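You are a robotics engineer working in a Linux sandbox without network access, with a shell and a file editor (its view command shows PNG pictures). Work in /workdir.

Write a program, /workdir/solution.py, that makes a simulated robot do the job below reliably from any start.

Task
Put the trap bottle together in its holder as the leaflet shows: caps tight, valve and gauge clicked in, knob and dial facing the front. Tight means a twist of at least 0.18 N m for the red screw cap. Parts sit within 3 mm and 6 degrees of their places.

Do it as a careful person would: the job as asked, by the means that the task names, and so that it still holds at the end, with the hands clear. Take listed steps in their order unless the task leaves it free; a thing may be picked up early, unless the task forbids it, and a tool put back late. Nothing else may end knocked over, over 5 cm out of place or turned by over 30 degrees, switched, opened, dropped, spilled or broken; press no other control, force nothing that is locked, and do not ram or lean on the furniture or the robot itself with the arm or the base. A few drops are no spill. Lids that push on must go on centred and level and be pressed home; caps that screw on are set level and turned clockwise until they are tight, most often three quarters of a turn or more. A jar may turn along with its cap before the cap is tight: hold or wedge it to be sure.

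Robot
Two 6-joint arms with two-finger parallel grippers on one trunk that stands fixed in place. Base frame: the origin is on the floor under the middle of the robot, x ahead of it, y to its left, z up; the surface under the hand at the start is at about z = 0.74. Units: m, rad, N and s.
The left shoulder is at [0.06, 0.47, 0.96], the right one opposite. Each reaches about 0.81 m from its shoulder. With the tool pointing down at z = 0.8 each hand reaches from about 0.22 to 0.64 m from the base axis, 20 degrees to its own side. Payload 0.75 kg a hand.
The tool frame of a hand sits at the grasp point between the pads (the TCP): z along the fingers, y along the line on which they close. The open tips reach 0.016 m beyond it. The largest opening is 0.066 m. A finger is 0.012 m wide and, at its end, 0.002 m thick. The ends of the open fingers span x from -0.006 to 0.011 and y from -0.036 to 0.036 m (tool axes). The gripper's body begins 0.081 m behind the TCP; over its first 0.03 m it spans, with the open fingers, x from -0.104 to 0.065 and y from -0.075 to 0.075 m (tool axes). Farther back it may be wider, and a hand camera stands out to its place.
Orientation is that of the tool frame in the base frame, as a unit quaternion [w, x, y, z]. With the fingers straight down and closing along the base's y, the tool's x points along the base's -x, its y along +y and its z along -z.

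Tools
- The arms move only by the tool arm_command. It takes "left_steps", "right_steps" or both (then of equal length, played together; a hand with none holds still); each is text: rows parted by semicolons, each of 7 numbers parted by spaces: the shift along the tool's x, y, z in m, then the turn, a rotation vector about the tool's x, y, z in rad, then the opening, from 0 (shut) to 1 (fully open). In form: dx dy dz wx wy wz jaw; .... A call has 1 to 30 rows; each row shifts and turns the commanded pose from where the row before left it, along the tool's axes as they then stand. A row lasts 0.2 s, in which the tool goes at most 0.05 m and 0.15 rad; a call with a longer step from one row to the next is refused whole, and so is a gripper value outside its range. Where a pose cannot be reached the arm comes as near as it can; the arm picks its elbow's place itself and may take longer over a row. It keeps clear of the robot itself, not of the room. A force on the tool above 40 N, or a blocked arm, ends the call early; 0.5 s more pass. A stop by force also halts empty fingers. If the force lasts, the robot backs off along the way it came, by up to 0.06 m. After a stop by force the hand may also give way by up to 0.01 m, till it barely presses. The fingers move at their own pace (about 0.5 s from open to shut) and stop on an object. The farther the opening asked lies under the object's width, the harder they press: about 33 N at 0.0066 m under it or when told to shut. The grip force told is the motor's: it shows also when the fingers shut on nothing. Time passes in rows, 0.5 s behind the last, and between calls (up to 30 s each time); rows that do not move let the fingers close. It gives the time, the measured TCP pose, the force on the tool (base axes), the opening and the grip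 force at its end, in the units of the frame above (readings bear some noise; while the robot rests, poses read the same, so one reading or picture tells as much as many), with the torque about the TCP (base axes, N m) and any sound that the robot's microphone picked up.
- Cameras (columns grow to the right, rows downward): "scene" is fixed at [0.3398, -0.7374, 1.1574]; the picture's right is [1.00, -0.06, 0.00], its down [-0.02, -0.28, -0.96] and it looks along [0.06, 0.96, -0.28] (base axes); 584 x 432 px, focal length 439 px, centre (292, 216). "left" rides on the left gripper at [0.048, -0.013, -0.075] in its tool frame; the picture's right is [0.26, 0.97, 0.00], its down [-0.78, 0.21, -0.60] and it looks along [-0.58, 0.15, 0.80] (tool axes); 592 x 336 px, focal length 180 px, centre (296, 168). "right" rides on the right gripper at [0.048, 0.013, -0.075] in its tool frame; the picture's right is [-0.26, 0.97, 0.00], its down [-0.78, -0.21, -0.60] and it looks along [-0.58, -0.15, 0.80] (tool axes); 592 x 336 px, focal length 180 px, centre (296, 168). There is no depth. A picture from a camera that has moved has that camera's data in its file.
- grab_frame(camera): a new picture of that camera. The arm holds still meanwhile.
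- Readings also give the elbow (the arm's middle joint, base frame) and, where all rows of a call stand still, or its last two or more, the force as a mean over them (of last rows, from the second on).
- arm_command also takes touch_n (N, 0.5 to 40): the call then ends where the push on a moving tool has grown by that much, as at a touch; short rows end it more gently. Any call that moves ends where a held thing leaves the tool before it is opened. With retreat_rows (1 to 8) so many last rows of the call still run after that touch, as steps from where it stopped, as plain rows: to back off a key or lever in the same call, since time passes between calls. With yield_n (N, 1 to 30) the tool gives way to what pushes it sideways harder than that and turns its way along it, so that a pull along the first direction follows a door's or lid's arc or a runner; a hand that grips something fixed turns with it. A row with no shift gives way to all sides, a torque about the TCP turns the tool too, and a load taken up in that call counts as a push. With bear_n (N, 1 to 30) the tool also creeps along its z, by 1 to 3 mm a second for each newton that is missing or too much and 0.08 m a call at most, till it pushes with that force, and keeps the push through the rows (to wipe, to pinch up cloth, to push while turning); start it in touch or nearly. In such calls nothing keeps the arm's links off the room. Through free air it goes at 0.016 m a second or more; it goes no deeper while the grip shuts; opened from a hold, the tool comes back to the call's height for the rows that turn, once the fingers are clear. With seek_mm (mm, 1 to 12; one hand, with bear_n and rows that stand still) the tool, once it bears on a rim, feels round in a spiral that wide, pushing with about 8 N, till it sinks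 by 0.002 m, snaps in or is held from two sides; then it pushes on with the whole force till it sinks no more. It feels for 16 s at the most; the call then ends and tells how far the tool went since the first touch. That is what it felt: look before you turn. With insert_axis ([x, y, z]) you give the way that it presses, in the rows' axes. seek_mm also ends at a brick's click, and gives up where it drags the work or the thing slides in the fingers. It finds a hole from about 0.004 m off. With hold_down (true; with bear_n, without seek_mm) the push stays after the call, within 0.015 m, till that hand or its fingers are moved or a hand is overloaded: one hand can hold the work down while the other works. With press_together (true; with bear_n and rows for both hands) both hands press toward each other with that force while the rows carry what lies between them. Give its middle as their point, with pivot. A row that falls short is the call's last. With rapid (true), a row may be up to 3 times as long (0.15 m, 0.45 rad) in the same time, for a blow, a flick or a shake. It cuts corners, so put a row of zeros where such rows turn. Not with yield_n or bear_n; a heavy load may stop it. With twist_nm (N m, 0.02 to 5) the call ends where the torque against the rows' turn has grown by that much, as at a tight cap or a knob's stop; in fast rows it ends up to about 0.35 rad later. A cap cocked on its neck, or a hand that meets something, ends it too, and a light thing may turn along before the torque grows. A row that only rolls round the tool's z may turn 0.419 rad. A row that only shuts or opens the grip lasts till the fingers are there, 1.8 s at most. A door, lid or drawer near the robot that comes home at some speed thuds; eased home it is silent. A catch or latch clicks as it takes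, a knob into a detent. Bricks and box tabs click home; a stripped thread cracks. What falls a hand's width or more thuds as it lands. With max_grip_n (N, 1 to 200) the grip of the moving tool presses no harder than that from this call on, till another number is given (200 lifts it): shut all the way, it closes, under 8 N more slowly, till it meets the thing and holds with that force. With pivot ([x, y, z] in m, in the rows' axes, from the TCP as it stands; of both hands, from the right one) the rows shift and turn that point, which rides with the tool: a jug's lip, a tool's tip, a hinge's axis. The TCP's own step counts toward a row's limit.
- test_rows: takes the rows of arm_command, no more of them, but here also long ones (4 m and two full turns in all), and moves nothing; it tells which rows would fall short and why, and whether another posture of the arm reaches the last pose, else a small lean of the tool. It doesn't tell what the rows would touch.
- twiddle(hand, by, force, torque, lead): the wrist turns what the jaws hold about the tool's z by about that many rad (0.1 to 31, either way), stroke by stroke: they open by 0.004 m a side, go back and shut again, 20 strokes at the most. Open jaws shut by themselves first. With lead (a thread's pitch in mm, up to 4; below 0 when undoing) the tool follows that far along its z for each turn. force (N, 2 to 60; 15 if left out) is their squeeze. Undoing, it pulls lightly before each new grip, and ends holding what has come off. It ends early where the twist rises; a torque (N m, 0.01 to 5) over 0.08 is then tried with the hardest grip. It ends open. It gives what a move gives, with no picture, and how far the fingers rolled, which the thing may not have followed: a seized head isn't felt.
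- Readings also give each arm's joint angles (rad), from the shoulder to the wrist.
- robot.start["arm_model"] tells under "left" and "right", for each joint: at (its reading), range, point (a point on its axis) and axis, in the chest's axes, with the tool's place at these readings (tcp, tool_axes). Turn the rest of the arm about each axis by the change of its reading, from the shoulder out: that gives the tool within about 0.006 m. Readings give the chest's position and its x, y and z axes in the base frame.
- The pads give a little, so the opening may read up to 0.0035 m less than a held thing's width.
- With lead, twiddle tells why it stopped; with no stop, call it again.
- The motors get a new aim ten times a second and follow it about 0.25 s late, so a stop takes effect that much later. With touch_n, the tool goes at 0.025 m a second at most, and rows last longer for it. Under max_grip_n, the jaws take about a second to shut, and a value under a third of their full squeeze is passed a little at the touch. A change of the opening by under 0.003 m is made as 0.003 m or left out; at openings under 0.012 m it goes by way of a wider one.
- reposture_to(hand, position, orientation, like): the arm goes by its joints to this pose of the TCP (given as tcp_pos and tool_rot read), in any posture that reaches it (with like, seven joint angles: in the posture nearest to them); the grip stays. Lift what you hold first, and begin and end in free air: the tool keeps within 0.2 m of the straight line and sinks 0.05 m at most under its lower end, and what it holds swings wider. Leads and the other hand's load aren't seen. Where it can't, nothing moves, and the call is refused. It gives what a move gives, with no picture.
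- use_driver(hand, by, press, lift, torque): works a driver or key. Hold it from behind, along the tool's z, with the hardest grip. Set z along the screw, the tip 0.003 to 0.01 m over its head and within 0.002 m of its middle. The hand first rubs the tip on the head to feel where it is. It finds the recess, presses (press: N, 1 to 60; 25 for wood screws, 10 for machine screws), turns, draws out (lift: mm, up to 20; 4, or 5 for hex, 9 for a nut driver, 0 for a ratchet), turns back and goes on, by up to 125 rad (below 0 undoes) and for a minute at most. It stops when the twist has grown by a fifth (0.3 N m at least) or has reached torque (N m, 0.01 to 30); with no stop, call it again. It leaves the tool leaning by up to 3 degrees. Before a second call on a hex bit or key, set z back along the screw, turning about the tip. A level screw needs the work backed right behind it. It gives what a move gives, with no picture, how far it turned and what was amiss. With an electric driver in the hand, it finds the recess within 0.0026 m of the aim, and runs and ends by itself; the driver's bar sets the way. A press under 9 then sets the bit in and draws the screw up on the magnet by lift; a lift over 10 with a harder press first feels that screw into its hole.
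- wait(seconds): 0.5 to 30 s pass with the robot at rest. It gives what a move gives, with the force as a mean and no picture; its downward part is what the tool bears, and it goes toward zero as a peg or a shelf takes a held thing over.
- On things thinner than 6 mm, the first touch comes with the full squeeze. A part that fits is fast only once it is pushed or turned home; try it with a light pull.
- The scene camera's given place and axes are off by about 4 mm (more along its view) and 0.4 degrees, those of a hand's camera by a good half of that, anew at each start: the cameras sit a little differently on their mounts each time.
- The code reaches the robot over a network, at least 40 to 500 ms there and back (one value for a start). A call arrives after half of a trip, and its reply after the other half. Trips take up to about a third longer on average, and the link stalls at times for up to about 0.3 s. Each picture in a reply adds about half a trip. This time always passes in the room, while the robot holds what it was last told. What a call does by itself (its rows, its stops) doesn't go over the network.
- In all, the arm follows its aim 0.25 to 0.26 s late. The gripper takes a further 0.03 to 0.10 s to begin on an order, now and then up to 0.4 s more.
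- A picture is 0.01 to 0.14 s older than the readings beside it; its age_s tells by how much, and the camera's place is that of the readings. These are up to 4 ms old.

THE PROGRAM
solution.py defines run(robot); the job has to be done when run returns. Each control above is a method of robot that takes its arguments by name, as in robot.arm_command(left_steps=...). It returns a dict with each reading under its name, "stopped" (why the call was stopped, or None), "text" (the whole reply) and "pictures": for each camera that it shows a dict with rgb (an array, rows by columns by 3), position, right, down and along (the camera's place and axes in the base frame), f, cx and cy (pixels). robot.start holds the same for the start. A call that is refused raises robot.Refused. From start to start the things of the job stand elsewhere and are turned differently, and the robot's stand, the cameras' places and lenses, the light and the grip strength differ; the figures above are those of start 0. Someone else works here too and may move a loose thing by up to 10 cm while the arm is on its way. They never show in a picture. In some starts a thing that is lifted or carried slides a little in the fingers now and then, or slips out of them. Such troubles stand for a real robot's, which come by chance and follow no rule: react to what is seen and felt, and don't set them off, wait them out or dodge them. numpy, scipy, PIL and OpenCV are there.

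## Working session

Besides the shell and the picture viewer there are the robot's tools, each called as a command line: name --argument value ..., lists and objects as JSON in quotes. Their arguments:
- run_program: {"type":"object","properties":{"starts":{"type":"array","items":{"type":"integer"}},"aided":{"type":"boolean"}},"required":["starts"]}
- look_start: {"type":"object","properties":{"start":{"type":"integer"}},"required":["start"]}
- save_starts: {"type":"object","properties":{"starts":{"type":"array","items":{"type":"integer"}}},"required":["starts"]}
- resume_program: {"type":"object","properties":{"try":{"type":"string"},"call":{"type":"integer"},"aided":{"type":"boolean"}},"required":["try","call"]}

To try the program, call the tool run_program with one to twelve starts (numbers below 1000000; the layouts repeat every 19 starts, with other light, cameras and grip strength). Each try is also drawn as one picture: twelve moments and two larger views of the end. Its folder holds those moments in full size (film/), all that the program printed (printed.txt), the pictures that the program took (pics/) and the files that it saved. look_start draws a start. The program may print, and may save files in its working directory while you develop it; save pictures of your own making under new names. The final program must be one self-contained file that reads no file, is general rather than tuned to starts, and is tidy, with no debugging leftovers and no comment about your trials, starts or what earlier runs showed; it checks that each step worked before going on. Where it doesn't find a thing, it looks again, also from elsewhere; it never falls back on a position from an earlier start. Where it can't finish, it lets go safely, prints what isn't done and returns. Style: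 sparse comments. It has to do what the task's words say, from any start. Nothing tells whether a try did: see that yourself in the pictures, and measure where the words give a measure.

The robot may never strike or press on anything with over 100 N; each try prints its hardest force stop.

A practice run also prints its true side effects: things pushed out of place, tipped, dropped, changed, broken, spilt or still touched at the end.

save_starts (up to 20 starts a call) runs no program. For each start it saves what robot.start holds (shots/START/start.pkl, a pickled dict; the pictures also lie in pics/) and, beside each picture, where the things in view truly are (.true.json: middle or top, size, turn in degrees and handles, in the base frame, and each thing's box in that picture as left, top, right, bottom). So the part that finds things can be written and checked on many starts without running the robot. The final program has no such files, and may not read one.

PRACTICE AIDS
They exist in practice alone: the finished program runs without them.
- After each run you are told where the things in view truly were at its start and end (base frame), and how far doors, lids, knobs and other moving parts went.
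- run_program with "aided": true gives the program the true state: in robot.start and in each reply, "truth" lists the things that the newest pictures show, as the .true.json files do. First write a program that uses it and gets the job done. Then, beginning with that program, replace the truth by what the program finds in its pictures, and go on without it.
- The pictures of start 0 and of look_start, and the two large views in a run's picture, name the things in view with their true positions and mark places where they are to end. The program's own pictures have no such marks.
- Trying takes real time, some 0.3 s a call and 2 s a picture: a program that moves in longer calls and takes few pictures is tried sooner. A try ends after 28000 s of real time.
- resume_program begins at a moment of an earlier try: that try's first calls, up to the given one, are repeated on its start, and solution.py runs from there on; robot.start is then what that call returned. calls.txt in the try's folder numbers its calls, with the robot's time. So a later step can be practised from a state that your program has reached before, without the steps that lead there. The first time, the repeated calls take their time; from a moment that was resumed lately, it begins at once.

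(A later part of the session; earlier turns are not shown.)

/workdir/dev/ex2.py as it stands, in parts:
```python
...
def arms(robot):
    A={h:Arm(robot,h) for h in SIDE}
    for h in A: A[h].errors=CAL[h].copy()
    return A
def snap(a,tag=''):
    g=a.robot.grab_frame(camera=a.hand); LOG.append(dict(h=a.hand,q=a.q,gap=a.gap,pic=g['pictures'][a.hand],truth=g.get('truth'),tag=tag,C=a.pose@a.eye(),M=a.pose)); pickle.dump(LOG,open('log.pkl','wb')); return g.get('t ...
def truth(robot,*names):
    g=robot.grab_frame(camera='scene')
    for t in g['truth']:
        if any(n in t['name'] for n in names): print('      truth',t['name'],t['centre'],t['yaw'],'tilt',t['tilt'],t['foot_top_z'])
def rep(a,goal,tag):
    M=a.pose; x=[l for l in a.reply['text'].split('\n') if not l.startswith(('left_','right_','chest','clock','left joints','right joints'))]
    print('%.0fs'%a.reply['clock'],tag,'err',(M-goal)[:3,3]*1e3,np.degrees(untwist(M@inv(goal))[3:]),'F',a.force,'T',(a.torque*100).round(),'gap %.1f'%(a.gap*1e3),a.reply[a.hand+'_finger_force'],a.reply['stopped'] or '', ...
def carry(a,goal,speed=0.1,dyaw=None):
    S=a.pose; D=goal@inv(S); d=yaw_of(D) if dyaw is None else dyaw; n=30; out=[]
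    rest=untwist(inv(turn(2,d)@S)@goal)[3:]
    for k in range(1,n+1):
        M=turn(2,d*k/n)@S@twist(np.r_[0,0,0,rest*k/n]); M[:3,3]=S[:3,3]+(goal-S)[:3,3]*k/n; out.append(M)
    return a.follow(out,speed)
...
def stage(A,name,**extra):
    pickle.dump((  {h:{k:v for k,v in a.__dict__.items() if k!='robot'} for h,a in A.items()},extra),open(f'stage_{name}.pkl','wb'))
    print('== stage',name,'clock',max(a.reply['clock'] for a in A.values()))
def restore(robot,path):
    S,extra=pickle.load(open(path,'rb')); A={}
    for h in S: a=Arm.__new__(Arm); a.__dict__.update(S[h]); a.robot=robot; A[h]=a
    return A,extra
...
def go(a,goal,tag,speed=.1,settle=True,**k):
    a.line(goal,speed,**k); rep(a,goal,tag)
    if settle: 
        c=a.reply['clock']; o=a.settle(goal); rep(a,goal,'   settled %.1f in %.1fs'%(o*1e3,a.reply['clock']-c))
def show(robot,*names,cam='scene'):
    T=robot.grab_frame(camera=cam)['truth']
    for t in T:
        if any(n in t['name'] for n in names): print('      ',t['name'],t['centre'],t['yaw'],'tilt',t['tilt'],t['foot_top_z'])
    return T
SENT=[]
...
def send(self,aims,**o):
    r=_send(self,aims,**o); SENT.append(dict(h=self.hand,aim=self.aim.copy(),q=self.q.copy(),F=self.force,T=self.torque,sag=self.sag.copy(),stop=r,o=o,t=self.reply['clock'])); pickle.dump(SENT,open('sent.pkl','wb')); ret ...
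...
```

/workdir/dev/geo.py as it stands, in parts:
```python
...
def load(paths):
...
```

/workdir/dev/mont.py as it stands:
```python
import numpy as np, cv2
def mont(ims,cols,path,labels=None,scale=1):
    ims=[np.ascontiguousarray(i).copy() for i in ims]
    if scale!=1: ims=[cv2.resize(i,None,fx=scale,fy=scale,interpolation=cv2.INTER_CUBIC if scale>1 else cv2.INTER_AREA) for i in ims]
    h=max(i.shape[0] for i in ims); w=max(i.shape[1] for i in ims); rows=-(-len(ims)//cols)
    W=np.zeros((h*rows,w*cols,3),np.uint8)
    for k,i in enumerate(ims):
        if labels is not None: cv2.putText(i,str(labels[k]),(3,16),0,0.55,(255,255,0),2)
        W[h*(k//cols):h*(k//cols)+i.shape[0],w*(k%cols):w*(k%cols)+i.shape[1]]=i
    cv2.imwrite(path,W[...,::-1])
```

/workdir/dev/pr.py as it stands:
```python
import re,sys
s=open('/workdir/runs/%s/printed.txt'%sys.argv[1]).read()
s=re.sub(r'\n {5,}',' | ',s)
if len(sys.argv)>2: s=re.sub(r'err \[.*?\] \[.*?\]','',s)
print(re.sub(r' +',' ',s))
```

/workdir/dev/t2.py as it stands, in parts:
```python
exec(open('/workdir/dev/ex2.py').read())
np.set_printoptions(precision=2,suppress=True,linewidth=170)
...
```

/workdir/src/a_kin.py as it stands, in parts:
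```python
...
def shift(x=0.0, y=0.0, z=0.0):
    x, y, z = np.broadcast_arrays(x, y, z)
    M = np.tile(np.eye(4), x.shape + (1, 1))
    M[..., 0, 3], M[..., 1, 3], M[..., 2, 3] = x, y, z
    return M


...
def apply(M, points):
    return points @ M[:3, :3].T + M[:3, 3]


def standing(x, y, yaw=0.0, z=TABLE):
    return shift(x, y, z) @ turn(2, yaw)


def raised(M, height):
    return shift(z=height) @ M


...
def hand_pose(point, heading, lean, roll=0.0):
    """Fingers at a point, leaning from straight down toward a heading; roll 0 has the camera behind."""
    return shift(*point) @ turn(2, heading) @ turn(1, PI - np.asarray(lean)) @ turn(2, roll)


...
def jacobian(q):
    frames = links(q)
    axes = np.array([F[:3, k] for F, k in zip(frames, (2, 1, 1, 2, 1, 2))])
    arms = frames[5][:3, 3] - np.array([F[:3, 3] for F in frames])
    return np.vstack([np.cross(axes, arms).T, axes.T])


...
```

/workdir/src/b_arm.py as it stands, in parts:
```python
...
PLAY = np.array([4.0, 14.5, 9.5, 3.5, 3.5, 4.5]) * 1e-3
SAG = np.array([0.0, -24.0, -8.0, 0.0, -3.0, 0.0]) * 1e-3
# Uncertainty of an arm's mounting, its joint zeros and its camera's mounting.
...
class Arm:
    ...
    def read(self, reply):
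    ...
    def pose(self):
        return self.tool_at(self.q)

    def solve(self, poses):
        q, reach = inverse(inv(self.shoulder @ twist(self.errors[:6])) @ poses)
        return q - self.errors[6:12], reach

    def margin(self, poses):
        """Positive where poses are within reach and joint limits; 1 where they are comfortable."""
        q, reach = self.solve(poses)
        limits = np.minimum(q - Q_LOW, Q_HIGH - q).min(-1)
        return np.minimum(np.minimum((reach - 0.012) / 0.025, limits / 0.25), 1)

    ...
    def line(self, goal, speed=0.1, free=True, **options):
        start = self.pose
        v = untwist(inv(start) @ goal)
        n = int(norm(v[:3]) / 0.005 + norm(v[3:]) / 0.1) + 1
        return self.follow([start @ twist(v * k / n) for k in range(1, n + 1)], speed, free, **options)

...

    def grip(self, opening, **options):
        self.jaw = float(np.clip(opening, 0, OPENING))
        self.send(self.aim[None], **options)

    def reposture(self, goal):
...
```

View /workdir/v/a.png

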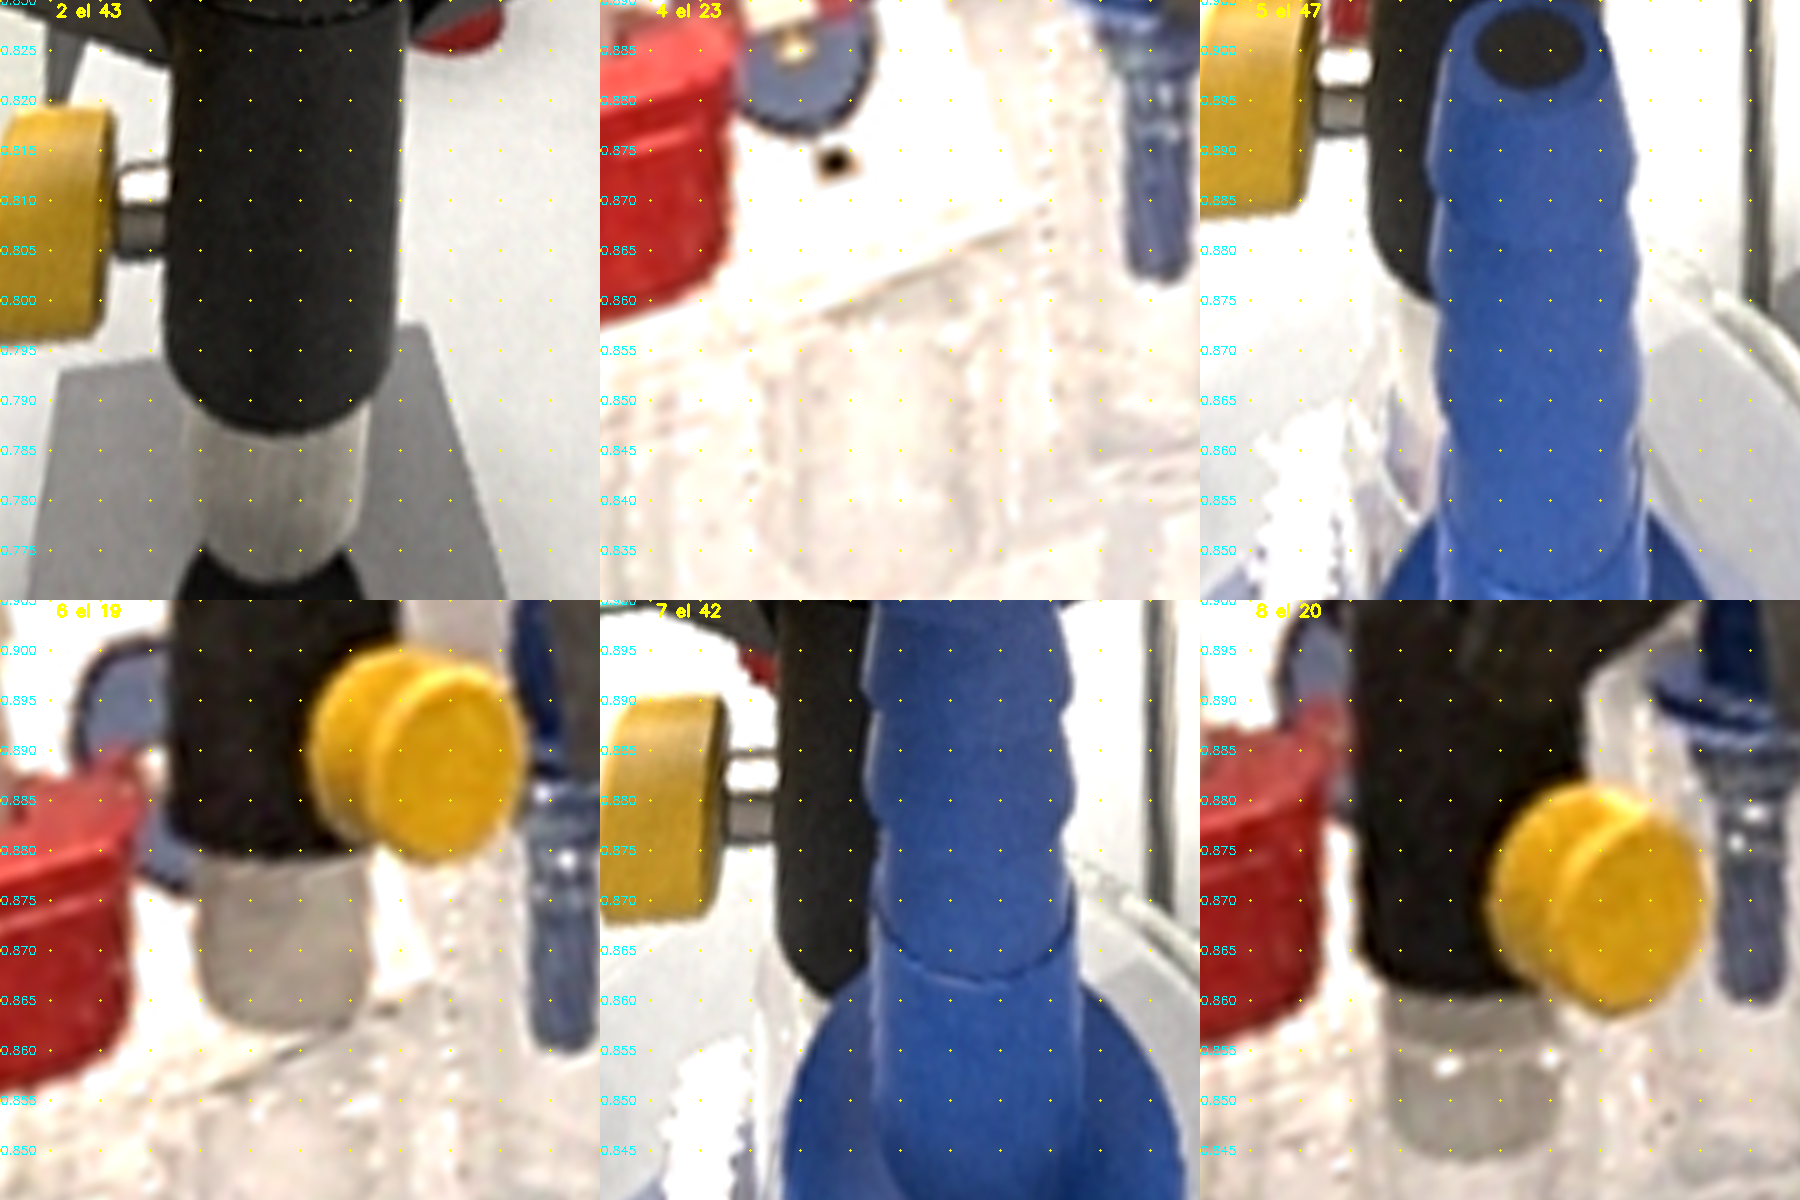

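View /workdir/v/b.png

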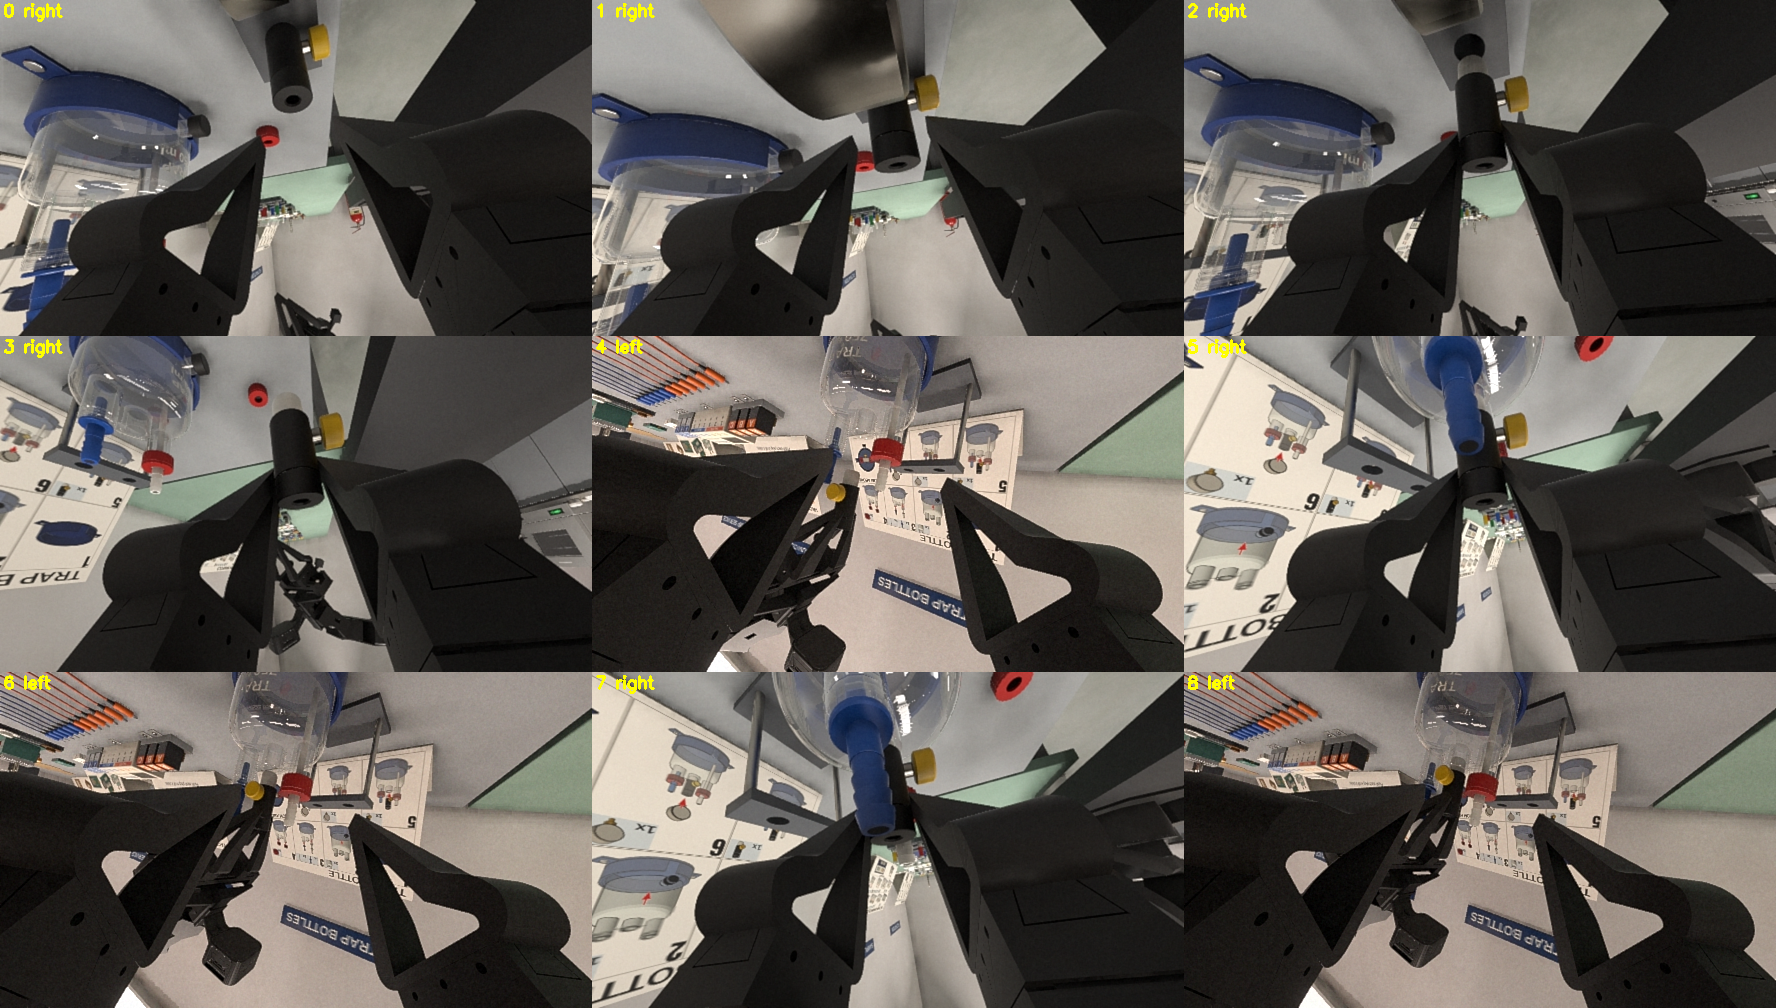

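```bash
cd /workdir && cat > solution.py <<'EOF'
exec(open('/workdir/dev/ex2.py').read())
def run(robot):
    A=arms(robot); a=A['left']; A['right'].reposture(hand_pose([.33,-.35,1.05],0,0))
    p=np.array([.4817-.0609*.7071,.040-.0609*.7071,.74+.032]); W=hand_pose(p,rad(-45),rad(10)); print(a.margin(W))
    a.reposture(raised(W,.08)); a.grip(.03); go(a,raised(W,.04),'pre'); go(a,W,'at',.04); a.grip(0); rep(a,W,'grip')
    q0=a.q.copy(); J=jacobian(q0); K=np.array([100,265,227,100,100,25]); SENT.clear()
    dirs=[np.r_[W[:3,i],0,0,0] for i in range(3)]+[np.r_[0,0,0,W[:3,2]*.03],np.r_[0,0,0,W[:3,0]*.02]]
    for d in dirs:
        for F in (6,12,18,0,-6,-12,-18,0):
            dq=J.T@(d*F)/K
            a.send((q0+a.sag+dq+PLAY*np.clip(dq/.003,-1,1))[None].repeat(3,0)); rep(a,W,'F %d'%F)
    pickle.dump(SENT,open('sentK.pkl','wb'))
    a.grip(.03); go(a,raised(W,.06),'up'); a.grip(0)
    T=hand_pose([.42,.12,.74+.016],rad(-45),rad(5)); go(a,raised(T,.08),'over'); go(a,raised(T,.03),'over')
    for k in range(2):
        print('stop',a.line(raised(T,-.03),.03,free=False,touch_n=6)); rep(a,T,'touch'); print(a.reply['text'][:300])
        q=a.q.copy(); s=a.sag.copy(); a.send(a.aim[None].repeat(3,0)); rep(a,T,'still')
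        a.line(raised(T,.03),.05,free=False); rep(a,raised(T,.03),'up'); a.line(raised(T,.06),.05,free=False); rep(a,raised(T,.06),'up');a.line(raised(T,.03),.05,free=False); rep(a,raised(T,.03),'down')
        a.reposture(raised(T,.03)); rep(a,raised(T,.03),'repo')
EOF
```

```text
(no output)
```

run_program --starts '[5]' --aided true

```text
start 5: the program ran to its end; ended at 83 s after 67 calls; force stops 0; side effects: none; picture: runs/020_start5/film.png
truly, at the start (base frame, m): three-neck bottle middle [0.484, -0.227, 0.81], turned -2.0 degrees; long dip tube middle [0.571, 0.114, 0.833], turned -78.0 degrees; short outlet tube middle [0.582, 0.064, 0.876], turned -78.0 degrees; red screw cap middle [0.452, 0.202, 0.749], turned 38.0 degrees; red screw cap middle [0.349, 0.12, 0.749], turned -97.0 degrees; vent valve middle [0.291, -0.027, 0.782], turned -85.0 degrees; vacuum gauge middle [0.304, -0.091, 0.789], turned -85.0 degrees; fitting block middle [0.302, -0.061, 0.753], turned -85.0 degrees; tube stand middle [0.577, 0.089, 0.806], turned -78.0 degrees; orange lead middle [0.359, -0.352, 0.743]; orange plug middle [0.451, -0.329, 0.746], turned 90.0 degrees; orange plug middle [0.451, -0.376, 0.746], turned 90.0 degrees; orange plug middle [0.451, -0.424, 0.746], turned 90.0 degrees; orange lead middle [0.359, -0.447, 0.743]
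truly, at the end (base frame, m): three-neck bottle middle [0.484, -0.227, 0.81], turned -2.0 degrees; long dip tube middle [0.571, 0.114, 0.833], turned -78.0 degrees; short outlet tube middle [0.582, 0.064, 0.876], turned -78.0 degrees; red screw cap middle [0.452, 0.202, 0.749], turned 38.0 degrees; red screw cap middle [0.349, 0.12, 0.749], turned -97.0 degrees; vent valve middle [0.291, -0.027, 0.782], turned -85.0 degrees; vacuum gauge middle [0.304, -0.091, 0.789], turned -85.0 degrees; tube stand middle [0.577, 0.089, 0.806], turned -78.0 degrees; fitting block middle [0.302, -0.061, 0.753], turned -85.0 degrees; orange lead middle [0.359, -0.352, 0.743]; orange lead middle [0.359, -0.447, 0.743]; orange plug middle [0.451, -0.329, 0.746], turned 90.0 degrees; orange plug middle [0.451, -0.376, 0.746], turned 90.0 degrees; orange plug middle [0.451, -0.424, 0.746], turned 90.0 degrees; orange plug middle [0.451, -0.471, 0.746], turned 90.0 degrees; leaflet middle [0.773, 0.022, 0.873], turned -79.0 degrees
2] [0.1 0.  0. ] F [-1.   0.9  1.8] T [ 1.  1. -3.] gap 0.0 23.4 stopped in row 8 (left hand): the force on the tool changed by as much as was asked; the commanded pose now lies on the row's line, as far along as the tool got stopped in row 8 (left hand): the force on the tool changed by as much as was asked; the commanded pose now lies on the row's line, as far along as the tool got
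clock: 67.6
left_tcp_pos: [0.4231, 0.1251, 0.7555]
left_tool_rot: [0.025, 0.369, 0.929, -0.008]
left_contact_force: [-1.0, 0.9, 1.8]
left_ft_torque: [0.01, 0.01, -0.03]
left_finger_gap: 0.0
left_finger_force: 23.4
left_joint angles: [0.761, 0.764, 0.0, 1.45, -0.005, 0.876, 0.007]
left_elbow: [0.2418
69s still err [ 1.   0.1 -0.2] [0.1 0.  0. ] F [-0.7  0.4  1.2] T [-2.  5. -4.] gap 0.0 24.2 
70s up err [-0.9  0.4 -1.6] [0.1 0.4 0.1] F [ 0.   0.6 -2.5] T [ 3. -4. -2.] gap 0.0 24.0 
72s up err [-0.5  1.2 -1.9] [ 0.3  0.2 -0.1] F [-0.3  1.4 -1.7] T [-6. -2. -1.] gap 0.0 24.1 
73s down err [-1.5  1.3 -2.1] [0.1 0.4 0.3] F [ 1.4 -0.3  0.8] T [ 4.  2. -9.] gap 0.0 24.6 
74s repo err [-0.8  2.  -2.4] [0.3 0.2 0.1] F [-0.1  0.1 -0.6] T [ 2.  4. -4.] gap 0.0 24.4 
stop stopped in row 8 (left hand): the force on the tool changed by as much as was asked; the commanded pose now lies on the row's line, as far along as the tool got
77s touch err [-0.1 -0.6 -0.3] [ 0.1  0.2 -0.1] F [0.  0.3 3.7] T [-1.  4. -4.] gap 0.0 23.8 stopped in row 8 (left hand): the force on the tool changed by as much as was asked; the commanded pose now lies on the row's line, as far along as the tool got stopped in row 8 (left hand): the force on the tool changed by as much as was asked; the commanded pose now lies on the row's line, as far along as the tool got
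clock: 77.0
left_tcp_pos: [0.4221, 0.1244, 0.7555]
left_tool_rot: [0.023, 0.37, 0.929, -0.008]
left_contact_force: [0.0, 0.3, 3.7]
left_ft_torque: [-0.01, 0.04, -0.04]
left_finger_gap: 0.0
left_finger_force: 23.8
left_joint angles: [0.763, 0.764, 0.0, 1.449, -0.002, 0.878, 0.005]
left_elbow: [0.241,
78s still err [-0.1 -0.5 -0.3] [ 0.1  0.2 -0.1] F [-0.4 -0.2  1.5] T [ 3.  5. -2.] gap 0.0 24.5 
80s up err [ 0. -1.  1.] [-0.3 -0.2 -0.1] F [ 1.8 -2.4 -1.4] T [2. 2. 0.] gap 0.0 23.6 
81s up err [-0.4  2.1 -1.9] [-0.   0.1  0.1] F [-1.7  0.8 -2.5] T [-1. -5.  0.] gap 0.0 24.4 
82s down err [-0.5  1.3 -2.4] [0.2 0.1 0.2] F [ 2.  -0.7  1.3] T [ 4.  2. -6.] gap 0.0 24.7 
83s repo err [-1.8  1.5 -2.9] [0.4 0.4 0.2] F [-0.8  1.3 -1.1] T [-3. -4. -2.] gap 0.0 24.6
```

```bash
cd /workdir && cat > dev/t2.py <<'EOF'
exec(open('/workdir/dev/ex2.py').read())
from mont import mont
np.set_printoptions(precision=2,suppress=True,linewidth=170)
S=pickle.load(open('/workdir/runs/020_start5/sentK.pkl','rb'))
tau=np.array([-jacobian(s['q']).T@np.r_[s['F'],s['T']] for s in S]); lag=np.array([s['aim']-s['q']-SAG for s in S])
ims=[]
for j in range(6):
    k=np.polyfit(lag[:,j],tau[:,j],1); k2=np.polyfit(tau[:,j],lag[:,j],1); print(j,'K %.1f..%.1f'%(k[0],1/k2[0]),'tau range',tau[:,j].min().round(2),tau[:,j].max().round(2),'lag',lag[:,j].min().round(3),lag[:,j].max().round(3))
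    im=np.full((400,400,3),255,np.uint8); P=np.c_[200+190*lag[:,j]/np.abs(lag[:,j]).max(),200-190*tau[:,j]/np.abs(tau[:,j]).max()].astype(np.int32)
    cv2.polylines(im,[P],False,(200,200,200)); [cv2.circle(im,tuple(p.tolist()),3,(200,0,0),-1) for p in P]; im[200]=0; im[:,200]=0; ims.append(im)
mont(ims,3,'/workdir/v/a.png')
EOF
python3 dev/t2.py; python3 dev/pr.py 020_start5 | sed -n '5,32p' | cut -c1-110
```

```text
0 K 74.7..75.3 tau range -8.22 8.46 lag -0.111 0.113
1 K 246.2..271.1 tau range -11.57 12.5 lag -0.051 0.049
2 K 168.8..284.0 tau range -9.02 7.81 lag -0.036 0.039
3 K 62.2..65.1 tau range -2.52 2.22 lag -0.038 0.036
4 K 88.4..102.0 tau range -4.28 3.72 lag -0.047 0.035
5 K 17.4..25.7 tau range -0.61 0.1 lag -0.028 0.0
7s settled 0.3 in 0.0s err [ 0.1 0.3 -0.2] [-0.2 0.1 0. ] F [ 0.6 -1.1 1.1] T [ 6. 0. -2.] gap 29.9 0.0 
8s grip err [ 0.6 1. -1.2] [-0.1 0.1 -0.2] F [-0.3 0.4 3.1] T [ 5. -1. -33.] gap 6.1 30.8 
9s F 6 err [ 0.6 1.2 -1. ] [-0. 0.1 -0.7] F [ 2.2 -1.9 6.8] T [-13. -13. -21.] gap 6.1 30.9 
10s F 12 err [ 0.7 1.3 -1. ] [ 0.1 0.1 -0.7] F [ 6.4 -6.4 7.9] T [-15. 1. -28.] gap 6.1 31.2 
11s F 18 err [ 0.6 1.4 -0.9] [ 0.2 0.1 -0.7] F [ 11.4 -10.6 9.4] T [-31. -26. -34.] gap 6.1 30.7 
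12s F 0 err [ 0.4 0.6 -1.1] [ 0.1 0.1 -0.7] F [-0.7 0.5 -3.3] T [-12. -1. -33.] gap 5.8 30.6 
14s F -6 err [ 0.4 0.2 -1.2] [ 0.1 0.2 -0.7] F [-8.4 9.5 -8.8] T [-15. -21. -35.] gap 5.8 31.2 
15s F -12 err [ 0.5 0. -1.4] [ 0.1 0.2 -0.9] F [-10.2 10.2 -10.3] T [ 29. 17. -26.] gap 5.8 30.9 
16s F -18 err [ 0.4 0. -1.4] [ 0.1 0.2 -0.9] F [-12.9 12.7 -10.9] T [ 40. 19. -37.] gap 5.8 31.3 
17s F 0 err [ 0.7 0.8 -1.1] [ 0.2 0.1 -0.8] F [-1.8 3.1 0.2] T [-39. -12. -38.] gap 5.8 30.6 
18s F 6 err [ 0.5 0.7 -1. ] [-0.2 -0.2 -0.9] F [ 1.7 -9.7 3.4] T [ 44. 25. -34.] gap 5.8 30.6 
19s F 12 err [ 0.6 0.3 -0.8] [-0.2 -0.1 -1. ] F [-8. -4.9 -1.1] T [-30. -19. -37.] gap 5.8 31.4 
20s F 18 err [ 0.6 0.1 -0.9] [-0.2 -0.1 -1. ] F [-9.5 -9.4 -1.3] T [ 1. -7. -41.] gap 5.8 31.3 
22s F 0 err [ 0.4 0.8 -1.3] [-0.1 0. -0.8] F [-3.6 4.2 -3.3] T [-48. -26. -49.] gap 5.8 30.8 
23s F -6 err [ 0.3 1. -1.4] [ 0. 0. -0.8] F [-0.6 9.1 -4.1] T [-45. -28. -39.] gap 5.8 30.8 
24s F -12 err [ 0.3 1.3 -1.5] [ 0.1 0.1 -0.8] F [ 5.3 9.1 -2.3] T [ 15. 5. -41.] gap 5.8 31.2 
25s F -18 err [ 0.5 1.4 -1.6] [ 0.4 0.3 -0.8] F [ 1.5 20.5 -5.4] T [-38. -20. -32.] gap 5.8 30.8 
27s F 0 err [ 0.5 0.8 -1. ] [ 0.3 -0. -0.9] F [ 2.8 -1.3 4.7] T [ 51. 30. -35.] gap 5.8 30.9 
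28s F 6 err [ 0.8 0.8 -0.8] [ 0.2 0. -0.8] F [-2.4 3.6 11.9] T [ -6. -16. -47.] gap 5.8 30.7 
29s F 12 err [ 0.9 0.9 -0.8] [ 0.2 0. -0.8] F [-4.2 5.6 17. ] T [-29. -19. -46.] gap 5.8 30.7 
30s F 18 err [ 1. 1. -0.8] [ 0.2 0. -0.8] F [-3.8 4.2 22.2] T [-18. -4. -43.] gap 5.8 30.8 
31s F 0 err [ 0.5 0.8 -0.9] [-0.1 -0.2 -0.9] F [ 3.5 -3.9 5.3] T [ 49. 22. -33.] gap 5.8 31.1 
33s F -6 err [ 0.3 0.6 -1.1] [-0.1 -0.1 -0.9] F [ 2.3 -2. -7.2] T [-19. -17. -39.] gap 5.8 31.0 
34s F -12 err [ 0.3 0.5 -1. ] [-0.1 -0.1 -1. ] F [ 0.9 0. -15.5] T [-38. -25. -34.] gap 5.8 31.2 
35s F -18 err [ 0.1 0.5 -1.1] [-0.1 -0.1 -1. ] F [ 2.1 -1.4 -20.4] T [-18. -18. -40.] gap 5.8 30.6 
36s F 0 err [ 0.5 0.7 -0.9] [-0. -0.2 -1. ] F [-3.9 4.9 -3.3] T [-41. -16. -46.] gap 5.8 30.4 
38s F 6 err [ 0.5 0.7 -0.9] [-0. -0.2 -1. ] F [-2.6 3.2 -0.9] T [-20. -1. -20.] gap 5.8 31.6 
39s F 12 err [ 0.5 0.8 -0.9] [ 0.1 -0.2 -1.3] F [ 1.2 -0.8 -0.5] T [ -3. 11. -15.] gap 5.8 30.9 
```

View /workdir/v/a.png

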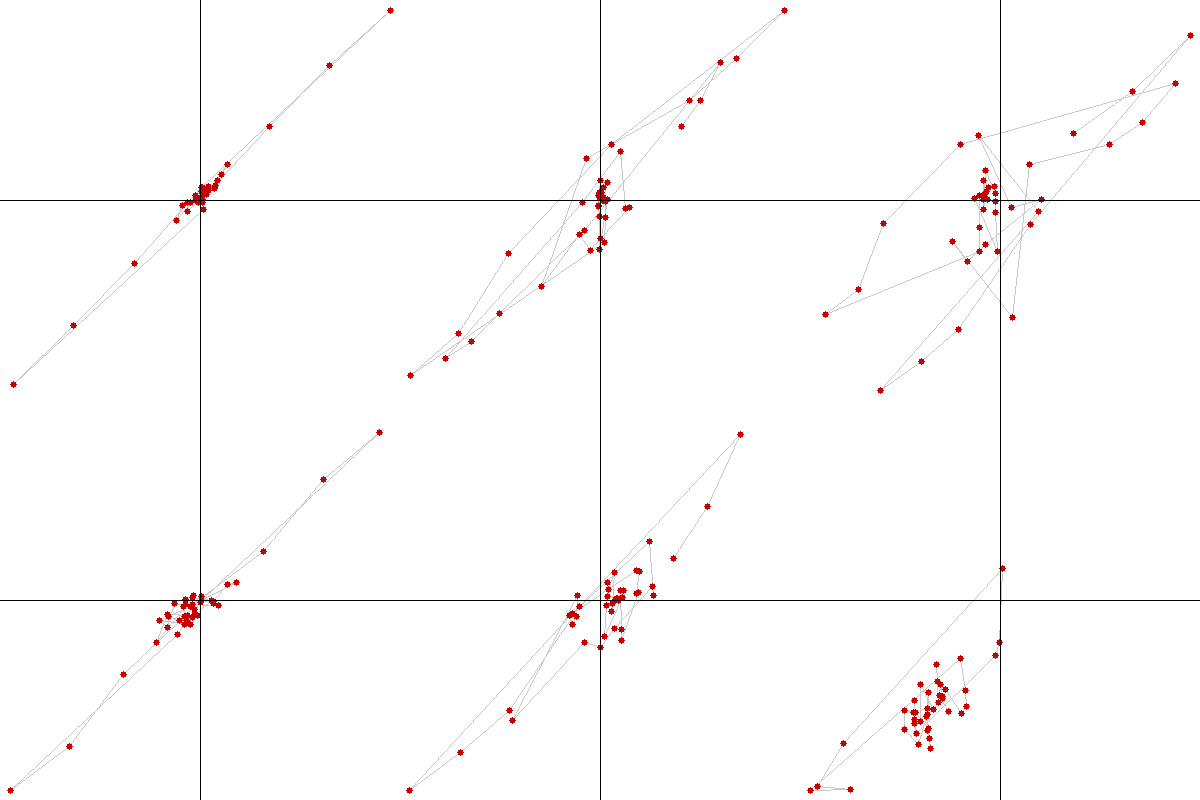

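```bash
cd /workdir && python3 - <<'EOF'
s=open('src/b_arm.py').read()
s=s.replace('''SAG = np''','''STIFFNESS = np.array([75.0, 260.0, 230.0, 64.0, 100.0, 22.0])
SAG = np''',1)
s=s.replace('''    def grip(self''','''    def press(self, goal, force, point, rows=3):
        """Holds the line of a goal pose while a point that rides with the tool pushes straight down."""
        q = self.solve(raised(goal, (apply(self.pose, point) - apply(goal, point))[2]))[0]
        J = jacobian(q)
        way = np.linalg.lstsq(J, -np.r_[UP, 0, 0, 0], rcond=None)[0]
        load = J.T @ np.r_[-UP, np.cross(goal[:3, :3] @ point, -UP)] * force
        aim = q + self.sag + PLAY * np.clip(way, -1, 1) * np.clip(force / 4, -1, 1) + load / STIFFNESS
        return self.send(np.linspace(self.aim, aim, rows + 1)[1:])

    def grip(self''',1)
open('src/b_arm.py','w').write(s)
EOF
cat > solution.py <<'EOF'
exec(open('/workdir/dev/ex2.py').read())
def run(robot):
    A,_=restore(robot,'/workdir/runs/019_start5/stage_on.pkl'); a=A['right']; b=A['left']
    P=a.pose; pt=apply(inv(P),P[:3,3]-[0,0,.045])
    for F in (5,10,14,18,22,26):
        a.press(P,F,pt); rep(a,P,'push %d'%F); show(robot,'vent')
    snap(a); snap(b); a.press(P,0,pt); rep(a,P,'relax'); a.grip(.034); go(a,raised(a.pose,.04),'up',settle=False); snap(a); snap(b)
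    t=[t for t in show(robot,'vent','bottle') if 'vent' in t['name']][0]; y=rad(t['yaw']-90)
    stage(A,'valve')
    V1=standing(t['centre'][0]-.008*np.cos(y),t['centre'][1]-.008*np.sin(y),y,t['foot_top_z'][1]); V0=standing(.302,-.061,rad(-175.1),.766)@shift(y=.030)
    G=hand_pose([0,0,.032],rad(-90),rad(50))@shift(z=-.002); W=V0@G; P=V1@G
    print(a.margin(W),a.margin(raised(W,.06)),a.margin(P),a.margin(raised(P,.03)))
    a.line(a.pose@shift(z=-.08)); a.reposture(raised(W,.1)); a.grip(.042); go(a,raised(W,.05),'pre'); snap(a)
    go(a,W,'at',.04); snap(a); a.grip(0); rep(a,W,'grip'); show(robot,'gauge')
    go(a,raised(W,.03),'lift',.03,False); snap(a); show(robot,'gauge','block'); go(a,raised(W,.19),'lift',.1,False); snap(a)
    carry(a,raised(P,.035)); go(a,raised(P,.018),'over',.05); snap(a); snap(b); show(robot,'gauge','vent')
    stage(A,'over')
    for z in (.010,.006,.002):
        go(a,raised(P,z),'down %g'%z,.03,False,free=False); show(robot,'gauge')
    snap(a); snap(b); pt=apply(inv(P),V1[:3,3])
    for F in (5,10,14,18,22,26):
        a.press(P,F,pt); rep(a,P,'push %d'%F); show(robot,'gauge')
    snap(a); snap(b); a.press(P,0,pt); rep(a,P,'relax'); a.grip(.034); go(a,a.pose@shift(z=-.06),'up',settle=False); snap(a); snap(b); show(robot,'gauge','vent','bottle')
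EOF
```

```text
(no output)
```

resume_program --try "019_start5" --call 603 --aided true

```text
start 5: the program ran to its end; ended at 564 s after 77 calls; force stops 0; side effects: none; picture: runs/021_start5/film.png
truly, at the start (base frame, m): three-neck bottle middle [0.484, -0.227, 0.81], turned -2.0 degrees; long dip tube middle [0.571, 0.114, 0.833], turned -78.0 degrees; short outlet tube middle [0.582, 0.064, 0.876], turned -78.0 degrees; red screw cap middle [0.452, 0.202, 0.749], turned 38.0 degrees; red screw cap middle [0.349, 0.12, 0.749], turned -97.0 degrees; vent valve middle [0.291, -0.027, 0.782], turned -85.0 degrees; vacuum gauge middle [0.304, -0.091, 0.789], turned -85.0 degrees; fitting block middle [0.302, -0.061, 0.753], turned -85.0 degrees; tube stand middle [0.577, 0.089, 0.806], turned -78.0 degrees; orange lead middle [0.359, -0.352, 0.743]; orange plug middle [0.451, -0.329, 0.746], turned 90.0 degrees; orange plug middle [0.451, -0.376, 0.746], turned 90.0 degrees; orange plug middle [0.451, -0.424, 0.746], turned 90.0 degrees; orange lead middle [0.359, -0.447, 0.743]
truly, at the end (base frame, m): three-neck bottle middle [0.469, 0.04, 0.816], turned -93.0 degrees; long dip tube middle [0.485, 0.076, 0.847], turned -94.0 degrees; short outlet tube middle [0.481, 0.002, 0.891], turned -93.0 degrees; red screw cap middle [0.485, 0.076, 0.883], turned -167.0 degrees; red screw cap middle [0.349, 0.12, 0.749], turned -97.0 degrees; vent valve middle [0.475, 0.04, 0.879], turned -94.0 degrees; vacuum gauge middle [0.483, 0.039, 0.936], turned -95.0 degrees; tube stand middle [0.577, 0.089, 0.806], turned -78.0 degrees; fitting block middle [0.302, -0.061, 0.753], turned -85.0 degrees; leaflet middle [0.773, 0.022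, 0.873], turned -79.0 degrees; orange plug middle [0.451, -0.329, 0.746], turned 90.0 degrees; orange lead middle [0.359, -0.352, 0.743]; orange plug middle [0.451, -0.376, 0.746], turned 90.0 degrees
0.856]
       fitting block [0.302, -0.061, 0.753] -85.0 tilt 0 [0.74, 0.766]
541s lift err [-2.3 -0.3  1.5] [ 0.4 -0.1  0.4] F [ 0.6 -0.4 -3.3] T [ 5. -7. -3.] gap 21.1 30.6 
546s over err [ 0.9 -1.2 -3.9] [-0.7  0.2 -0.3] F [ 5.3  4.7 -0.9] T [-7.  2. -1.] gap 21.1 31.0 
548s    settled 0.6 in 2.6s err [-0.6  0.  -0.1] [-0.   0.   0.2] F [-0.2  0.3 -3. ] T [-3. -3. -9.] gap 21.1 31.1 
       vent valve [0.474, 0.04, 0.88] -95.0 tilt 0 [0.846, 0.913]
       vacuum gauge [0.482, 0.04, 0.955] -95.0 tilt 0 [0.921, 0.989]
== stage over clock 548.1
550s down 0.01 err [-1.2 -0.  -1.1] [0.1 0.3 0.2] F [-0.3 -0.4  2.1] T [-9.  2.  2.] gap 21.1 31.1 
       vacuum gauge [0.482, 0.04, 0.946] -95.0 tilt 0 [0.911, 0.98]
550s down 0.006 err [-0.2  0.2  2.4] [0.4 0.1 0.2] F [0.2 0.4 3.7] T [-10.  11.   2.] gap 21.1 31.0 
       vacuum gauge [0.483, 0.04, 0.945] -95.0 tilt 0 [0.911, 0.979]
552s down 0.002 err [0.7 0.8 6. ] [ 0.5 -0.2 -0. ] F [-0.5 -0.6  4.8] T [-15.  12.   0.] gap 21.1 31.6 
       vacuum gauge [0.483, 0.04, 0.945] -95.0 tilt 1 [0.911, 0.979]
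553s push 5 err [-0.2 -0.7  0.6] [-0.2  0.2  0. ] F [-1.6 -0.9  3.9] T [ 19. -15.   0.] gap 21.1 31.1 
       vacuum gauge [0.483, 0.039, 0.937] -95.0 tilt 0 [0.903, 0.971]
554s push 10 err [0.2 0.  0.3] [ 0.3  0.2 -0. ] F [ 0.8 -1.1 13.6] T [-10.  10.  -2.] gap 21.1 30.8 
       vacuum gauge [0.483, 0.04, 0.937] -95.0 tilt 0 [0.903, 0.971]
556s push 14 err [0.3 0.  0.1] [ 0.5  0.2 -0.2] F [ 2.   0.8 17. ] T [-13.   5.   4.] gap 21.1 31.6 
       vacuum gauge [0.483, 0.04, 0.937] -95.0 tilt 0 [0.903, 0.971]
557s push 18 err [ 0.1 -0.5 -0.7] [0.4 0.1 0.1] F [ 1.1 -0.4 19.2] T [13.  2. -3.] gap 21.1 31.2  heard: snap
       vacuum gauge [0.483, 0.039, 0.936] -95.0 tilt 0 [0.902, 0.97]
558s push 22 err [ 0.1 -0.3 -0.8] [ 0.5  0.2 -0. ] F [-1.4 -2.3 23.3] T [  9. -10.  -3.] gap 21.1 30.8 
       vacuum gauge [0.483, 0.039, 0.936] -95.0 tilt 0 [0.902, 0.97]
560s push 26 err [ 0.1 -0.3 -0.9] [ 0.5  0.2 -0.1] F [-1.8 -1.7 26.9] T [ 32. -12.  -6.] gap 21.1 30.9 
       vacuum gauge [0.483, 0.04, 0.936] -95.0 tilt 0 [0.902, 0.97]
561s relax err [-0.  -0.3 -0.7] [ 0.3  0.3 -0.1] F [-0.9 -0.7  0.3] T [18. -4. -2.] gap 21.1 31.4 
563s up err [1.1 0.3 1.8] [ 0.4 -0.  -0.1] F [ 5.1  3.7 -0.4] T [-3.  0. -2.] gap 34.0 0.1 
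       three-neck bottle [0.469, 0.04, 0.816] -93.0 tilt 0 [0.746, 0.886]
       vent valve [0.475, 0.04, 0.879] -94.0 tilt 0 [0.846, 0.913]
       vacuum gauge [0.483, 0.039, 0.936] -95.0 tilt 0 [0.902, 0.97]
```

```bash
cd /workdir && python3 dev/pr.py 021_start5 | head -32
```

```text
511s push 5 err [-0.2 0.5 0.5] [0.1 0.1 0.1] F [-3.4 -3.3 4.9] T [ 9. -12. -6.] gap 22.8 30.4 | vent valve [0.475, 0.041, 0.885] -95.0 tilt 3 [0.85, 0.919]
512s push 10 err [-0.3 0.3 -0.1] [ 0.4 0.2 -0.1] F [-1.4 -0.7 8.6] T [16. -8. -8.] gap 22.8 31.4 | vent valve [0.475, 0.041, 0.884] -95.0 tilt 2 [0.85, 0.919]
513s push 14 err [-0.5 0.1 -0.6] [ 0.5 0. -0.1] F [ 4.4 4.4 14.3] T [ 2. -3. 0.] gap 22.8 31.1 | vent valve [0.475, 0.04, 0.884] -95.0 tilt 2 [0.85, 0.918]
514s push 18 err [-1.2 -1.1 -5.3] [-0. 0.3 0.1] F [ 1. 0.4 15.5] T [17. -4. -6.] gap 22.8 30.9 heard: snap | vent valve [0.474, 0.04, 0.88] -95.0 tilt 0 [0.846, 0.913]
516s push 22 err [-1.1 -1.1 -5.6] [ 0. 0.3 -0.1] F [-1.9 -2.3 23.2] T [ 2. -1. -2.] gap 22.4 31.3 | vent valve [0.474, 0.04, 0.879] -95.0 tilt 0 [0.846, 0.913]
517s push 26 err [-1.3 -1.1 -6.2] [ 0.1 0.4 -0.2] F [-3.5 -3.6 23.1] T [20. 4. -8.] gap 22.4 31.3 | vent valve [0.474, 0.04, 0.879] -95.0 tilt 0 [0.846, 0.913]
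519s relax err [-1.4 -0.9 -6.1] [ 0. 0.3 -0.1] F [-4.8 -4. -2. ] T [19. 8. 1.] gap 22.4 30.9 
521s up err [ 1.1 -0.3 0.5] [ 0.1 -0.3 -0.4] F [ 0.5 0.7 -1.8] T [ 4. -2. 3.] gap 33.7 0.2 | three-neck bottle [0.469, 0.04, 0.816] -93.0 tilt 0 [0.746, 0.886] | vent valve [0.474, 0.04, 0.88] -95.0 tilt 0 [0.846, 0.913]
== stage valve clock 521.0
1.0 1.0 1.0 1.0
527s pre err [ 0.3 -1.7 0.4] [-0.2 -0.4 -0.2] F [1.1 0.5 2.1] T [4. 6. 7.] gap 41.5 0.2 
529s settled 0.7 in 1.5s err [-0.4 -0.4 -0.8] [0. 0.1 0.1] F [0.2 1. 0.9] T [-3. 2. -7.] gap 41.5 0.0 
531s at err [1.4 1.1 1. ] [ 0.2 -0.2 -0. ] F [-1.5 -2.3 1.7] T [-10. -4. -2.] gap 41.5 0.1 
536s settled 0.5 in 4.3s err [-0.5 -0.1 -0.3] [-0. 0. 0.1] F [ 1.2 0.1 -0.5] T [-5. 5. -2.] gap 41.5 0.0 
537s grip err [-1. -0.2 -0.5] [ 0.1 -0. 0.1] F [ 1.2 1.4 -0.2] T [ 4. -6. -4.] gap 21.1 31.2 | vacuum gauge [0.305, -0.091, 0.789] -85.0 tilt 0 [0.755, 0.823]
539s lift err [1. 0.5 1.7] [-0.1 -0.5 0.2] F [-0.4 0.3 -3. ] T [ 1. -2. -3.] gap 21.1 31.0 | vacuum gauge [0.307, -0.09, 0.822] -85.0 tilt 1 [0.787, 0.856] | fitting block [0.302, -0.061, 0.753] -85.0 tilt 0 [0.74, 0.766]
541s lift err [-2.3 -0.3 1.5] [ 0.4 -0.1 0.4] F [ 0.6 -0.4 -3.3] T [ 5. -7. -3.] gap 21.1 30.6 
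546s over err [ 0.9 -1.2 -3.9] [-0.7 0.2 -0.3] F [ 5.3 4.7 -0.9] T [-7. 2. -1.] gap 21.1 31.0 
548s settled 0.6 in 2.6s err [-0.6 0. -0.1] [-0. 0. 0.2] F [-0.2 0.3 -3. ] T [-3. -3. -9.] gap 21.1 31.1 | vent valve [0.474, 0.04, 0.88] -95.0 tilt 0 [0.846, 0.913] | vacuum gauge [0.482, 0.04, 0.955] -95.0 tilt 0 [0.921, 0.989]
== stage over clock 548.1
550s down 0.01 err [-1.2 -0. -1.1] [0.1 0.3 0.2] F [-0.3 -0.4 2.1] T [-9. 2. 2.] gap 21.1 31.1 | vacuum gauge [0.482, 0.04, 0.946] -95.0 tilt 0 [0.911, 0.98]
550s down 0.006 err [-0.2 0.2 2.4] [0.4 0.1 0.2] F [0.2 0.4 3.7] T [-10. 11. 2.] gap 21.1 31.0 | vacuum gauge [0.483, 0.04, 0.945] -95.0 tilt 0 [0.911, 0.979]
552s down 0.002 err [0.7 0.8 6. ] [ 0.5 -0.2 -0. ] F [-0.5 -0.6 4.8] T [-15. 12. 0.] gap 21.1 31.6 | vacuum gauge [0.483, 0.04, 0.945] -95.0 tilt 1 [0.911, 0.979]
553s push 5 err [-0.2 -0.7 0.6] [-0.2 0.2 0. ] F [-1.6 -0.9 3.9] T [ 19. -15. 0.] gap 21.1 31.1 | vacuum gauge [0.483, 0.039, 0.937] -95.0 tilt 0 [0.903, 0.971]
554s push 10 err [0.2 0. 0.3] [ 0.3 0.2 -0. ] F [ 0.8 -1.1 13.6] T [-10. 10. -2.] gap 21.1 30.8 | vacuum gauge [0.483, 0.04, 0.937] -95.0 tilt 0 [0.903, 0.971]
556s push 14 err [0.3 0. 0.1] [ 0.5 0.2 -0.2] F [ 2. 0.8 17. ] T [-13. 5. 4.] gap 21.1 31.6 | vacuum gauge [0.483, 0.04, 0.937] -95.0 tilt 0 [0.903, 0.971]
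557s push 18 err [ 0.1 -0.5 -0.7] [0.4 0.1 0.1] F [ 1.1 -0.4 19.2] T [13. 2. -3.] gap 21.1 31.2 heard: snap | vacuum gauge [0.483, 0.039, 0.936] -95.0 tilt 0 [0.902, 0.97]
558s push 22 err [ 0.1 -0.3 -0.8] [ 0.5 0.2 -0. ] F [-1.4 -2.3 23.3] T [ 9. -10. -3.] gap 21.1 30.8 | vacuum gauge [0.483, 0.039, 0.936] -95.0 tilt 0 [0.902, 0.97]
560s push 26 err [ 0.1 -0.3 -0.9] [ 0.5 0.2 -0.1] F [-1.8 -1.7 26.9] T [ 32. -12. -6.] gap 21.1 30.9 | vacuum gauge [0.483, 0.04, 0.936] -95.0 tilt 0 [0.902, 0.97]
561s relax err [-0. -0.3 -0.7] [ 0.3 0.3 -0.1] F [-0.9 -0.7 0.3] T [18. -4. -2.] gap 21.1 31.4 
563s up err [1.1 0.3 1.8] [ 0.4 -0. -0.1] F [ 5.1 3.7 -0.4] T [-3. 0. -2.] gap 34.0 0.1 | three-neck bottle [0.469, 0.04, 0.816] -93.0 tilt 0 [0.746, 0.886] | vent valve [0.475, 0.04, 0.879] -94.0 tilt 0 [0.846, 0.913] | vacuum gauge [0.483, 0.039, 0.936] -95.0 tilt 0 [0.902, 0.97]
```

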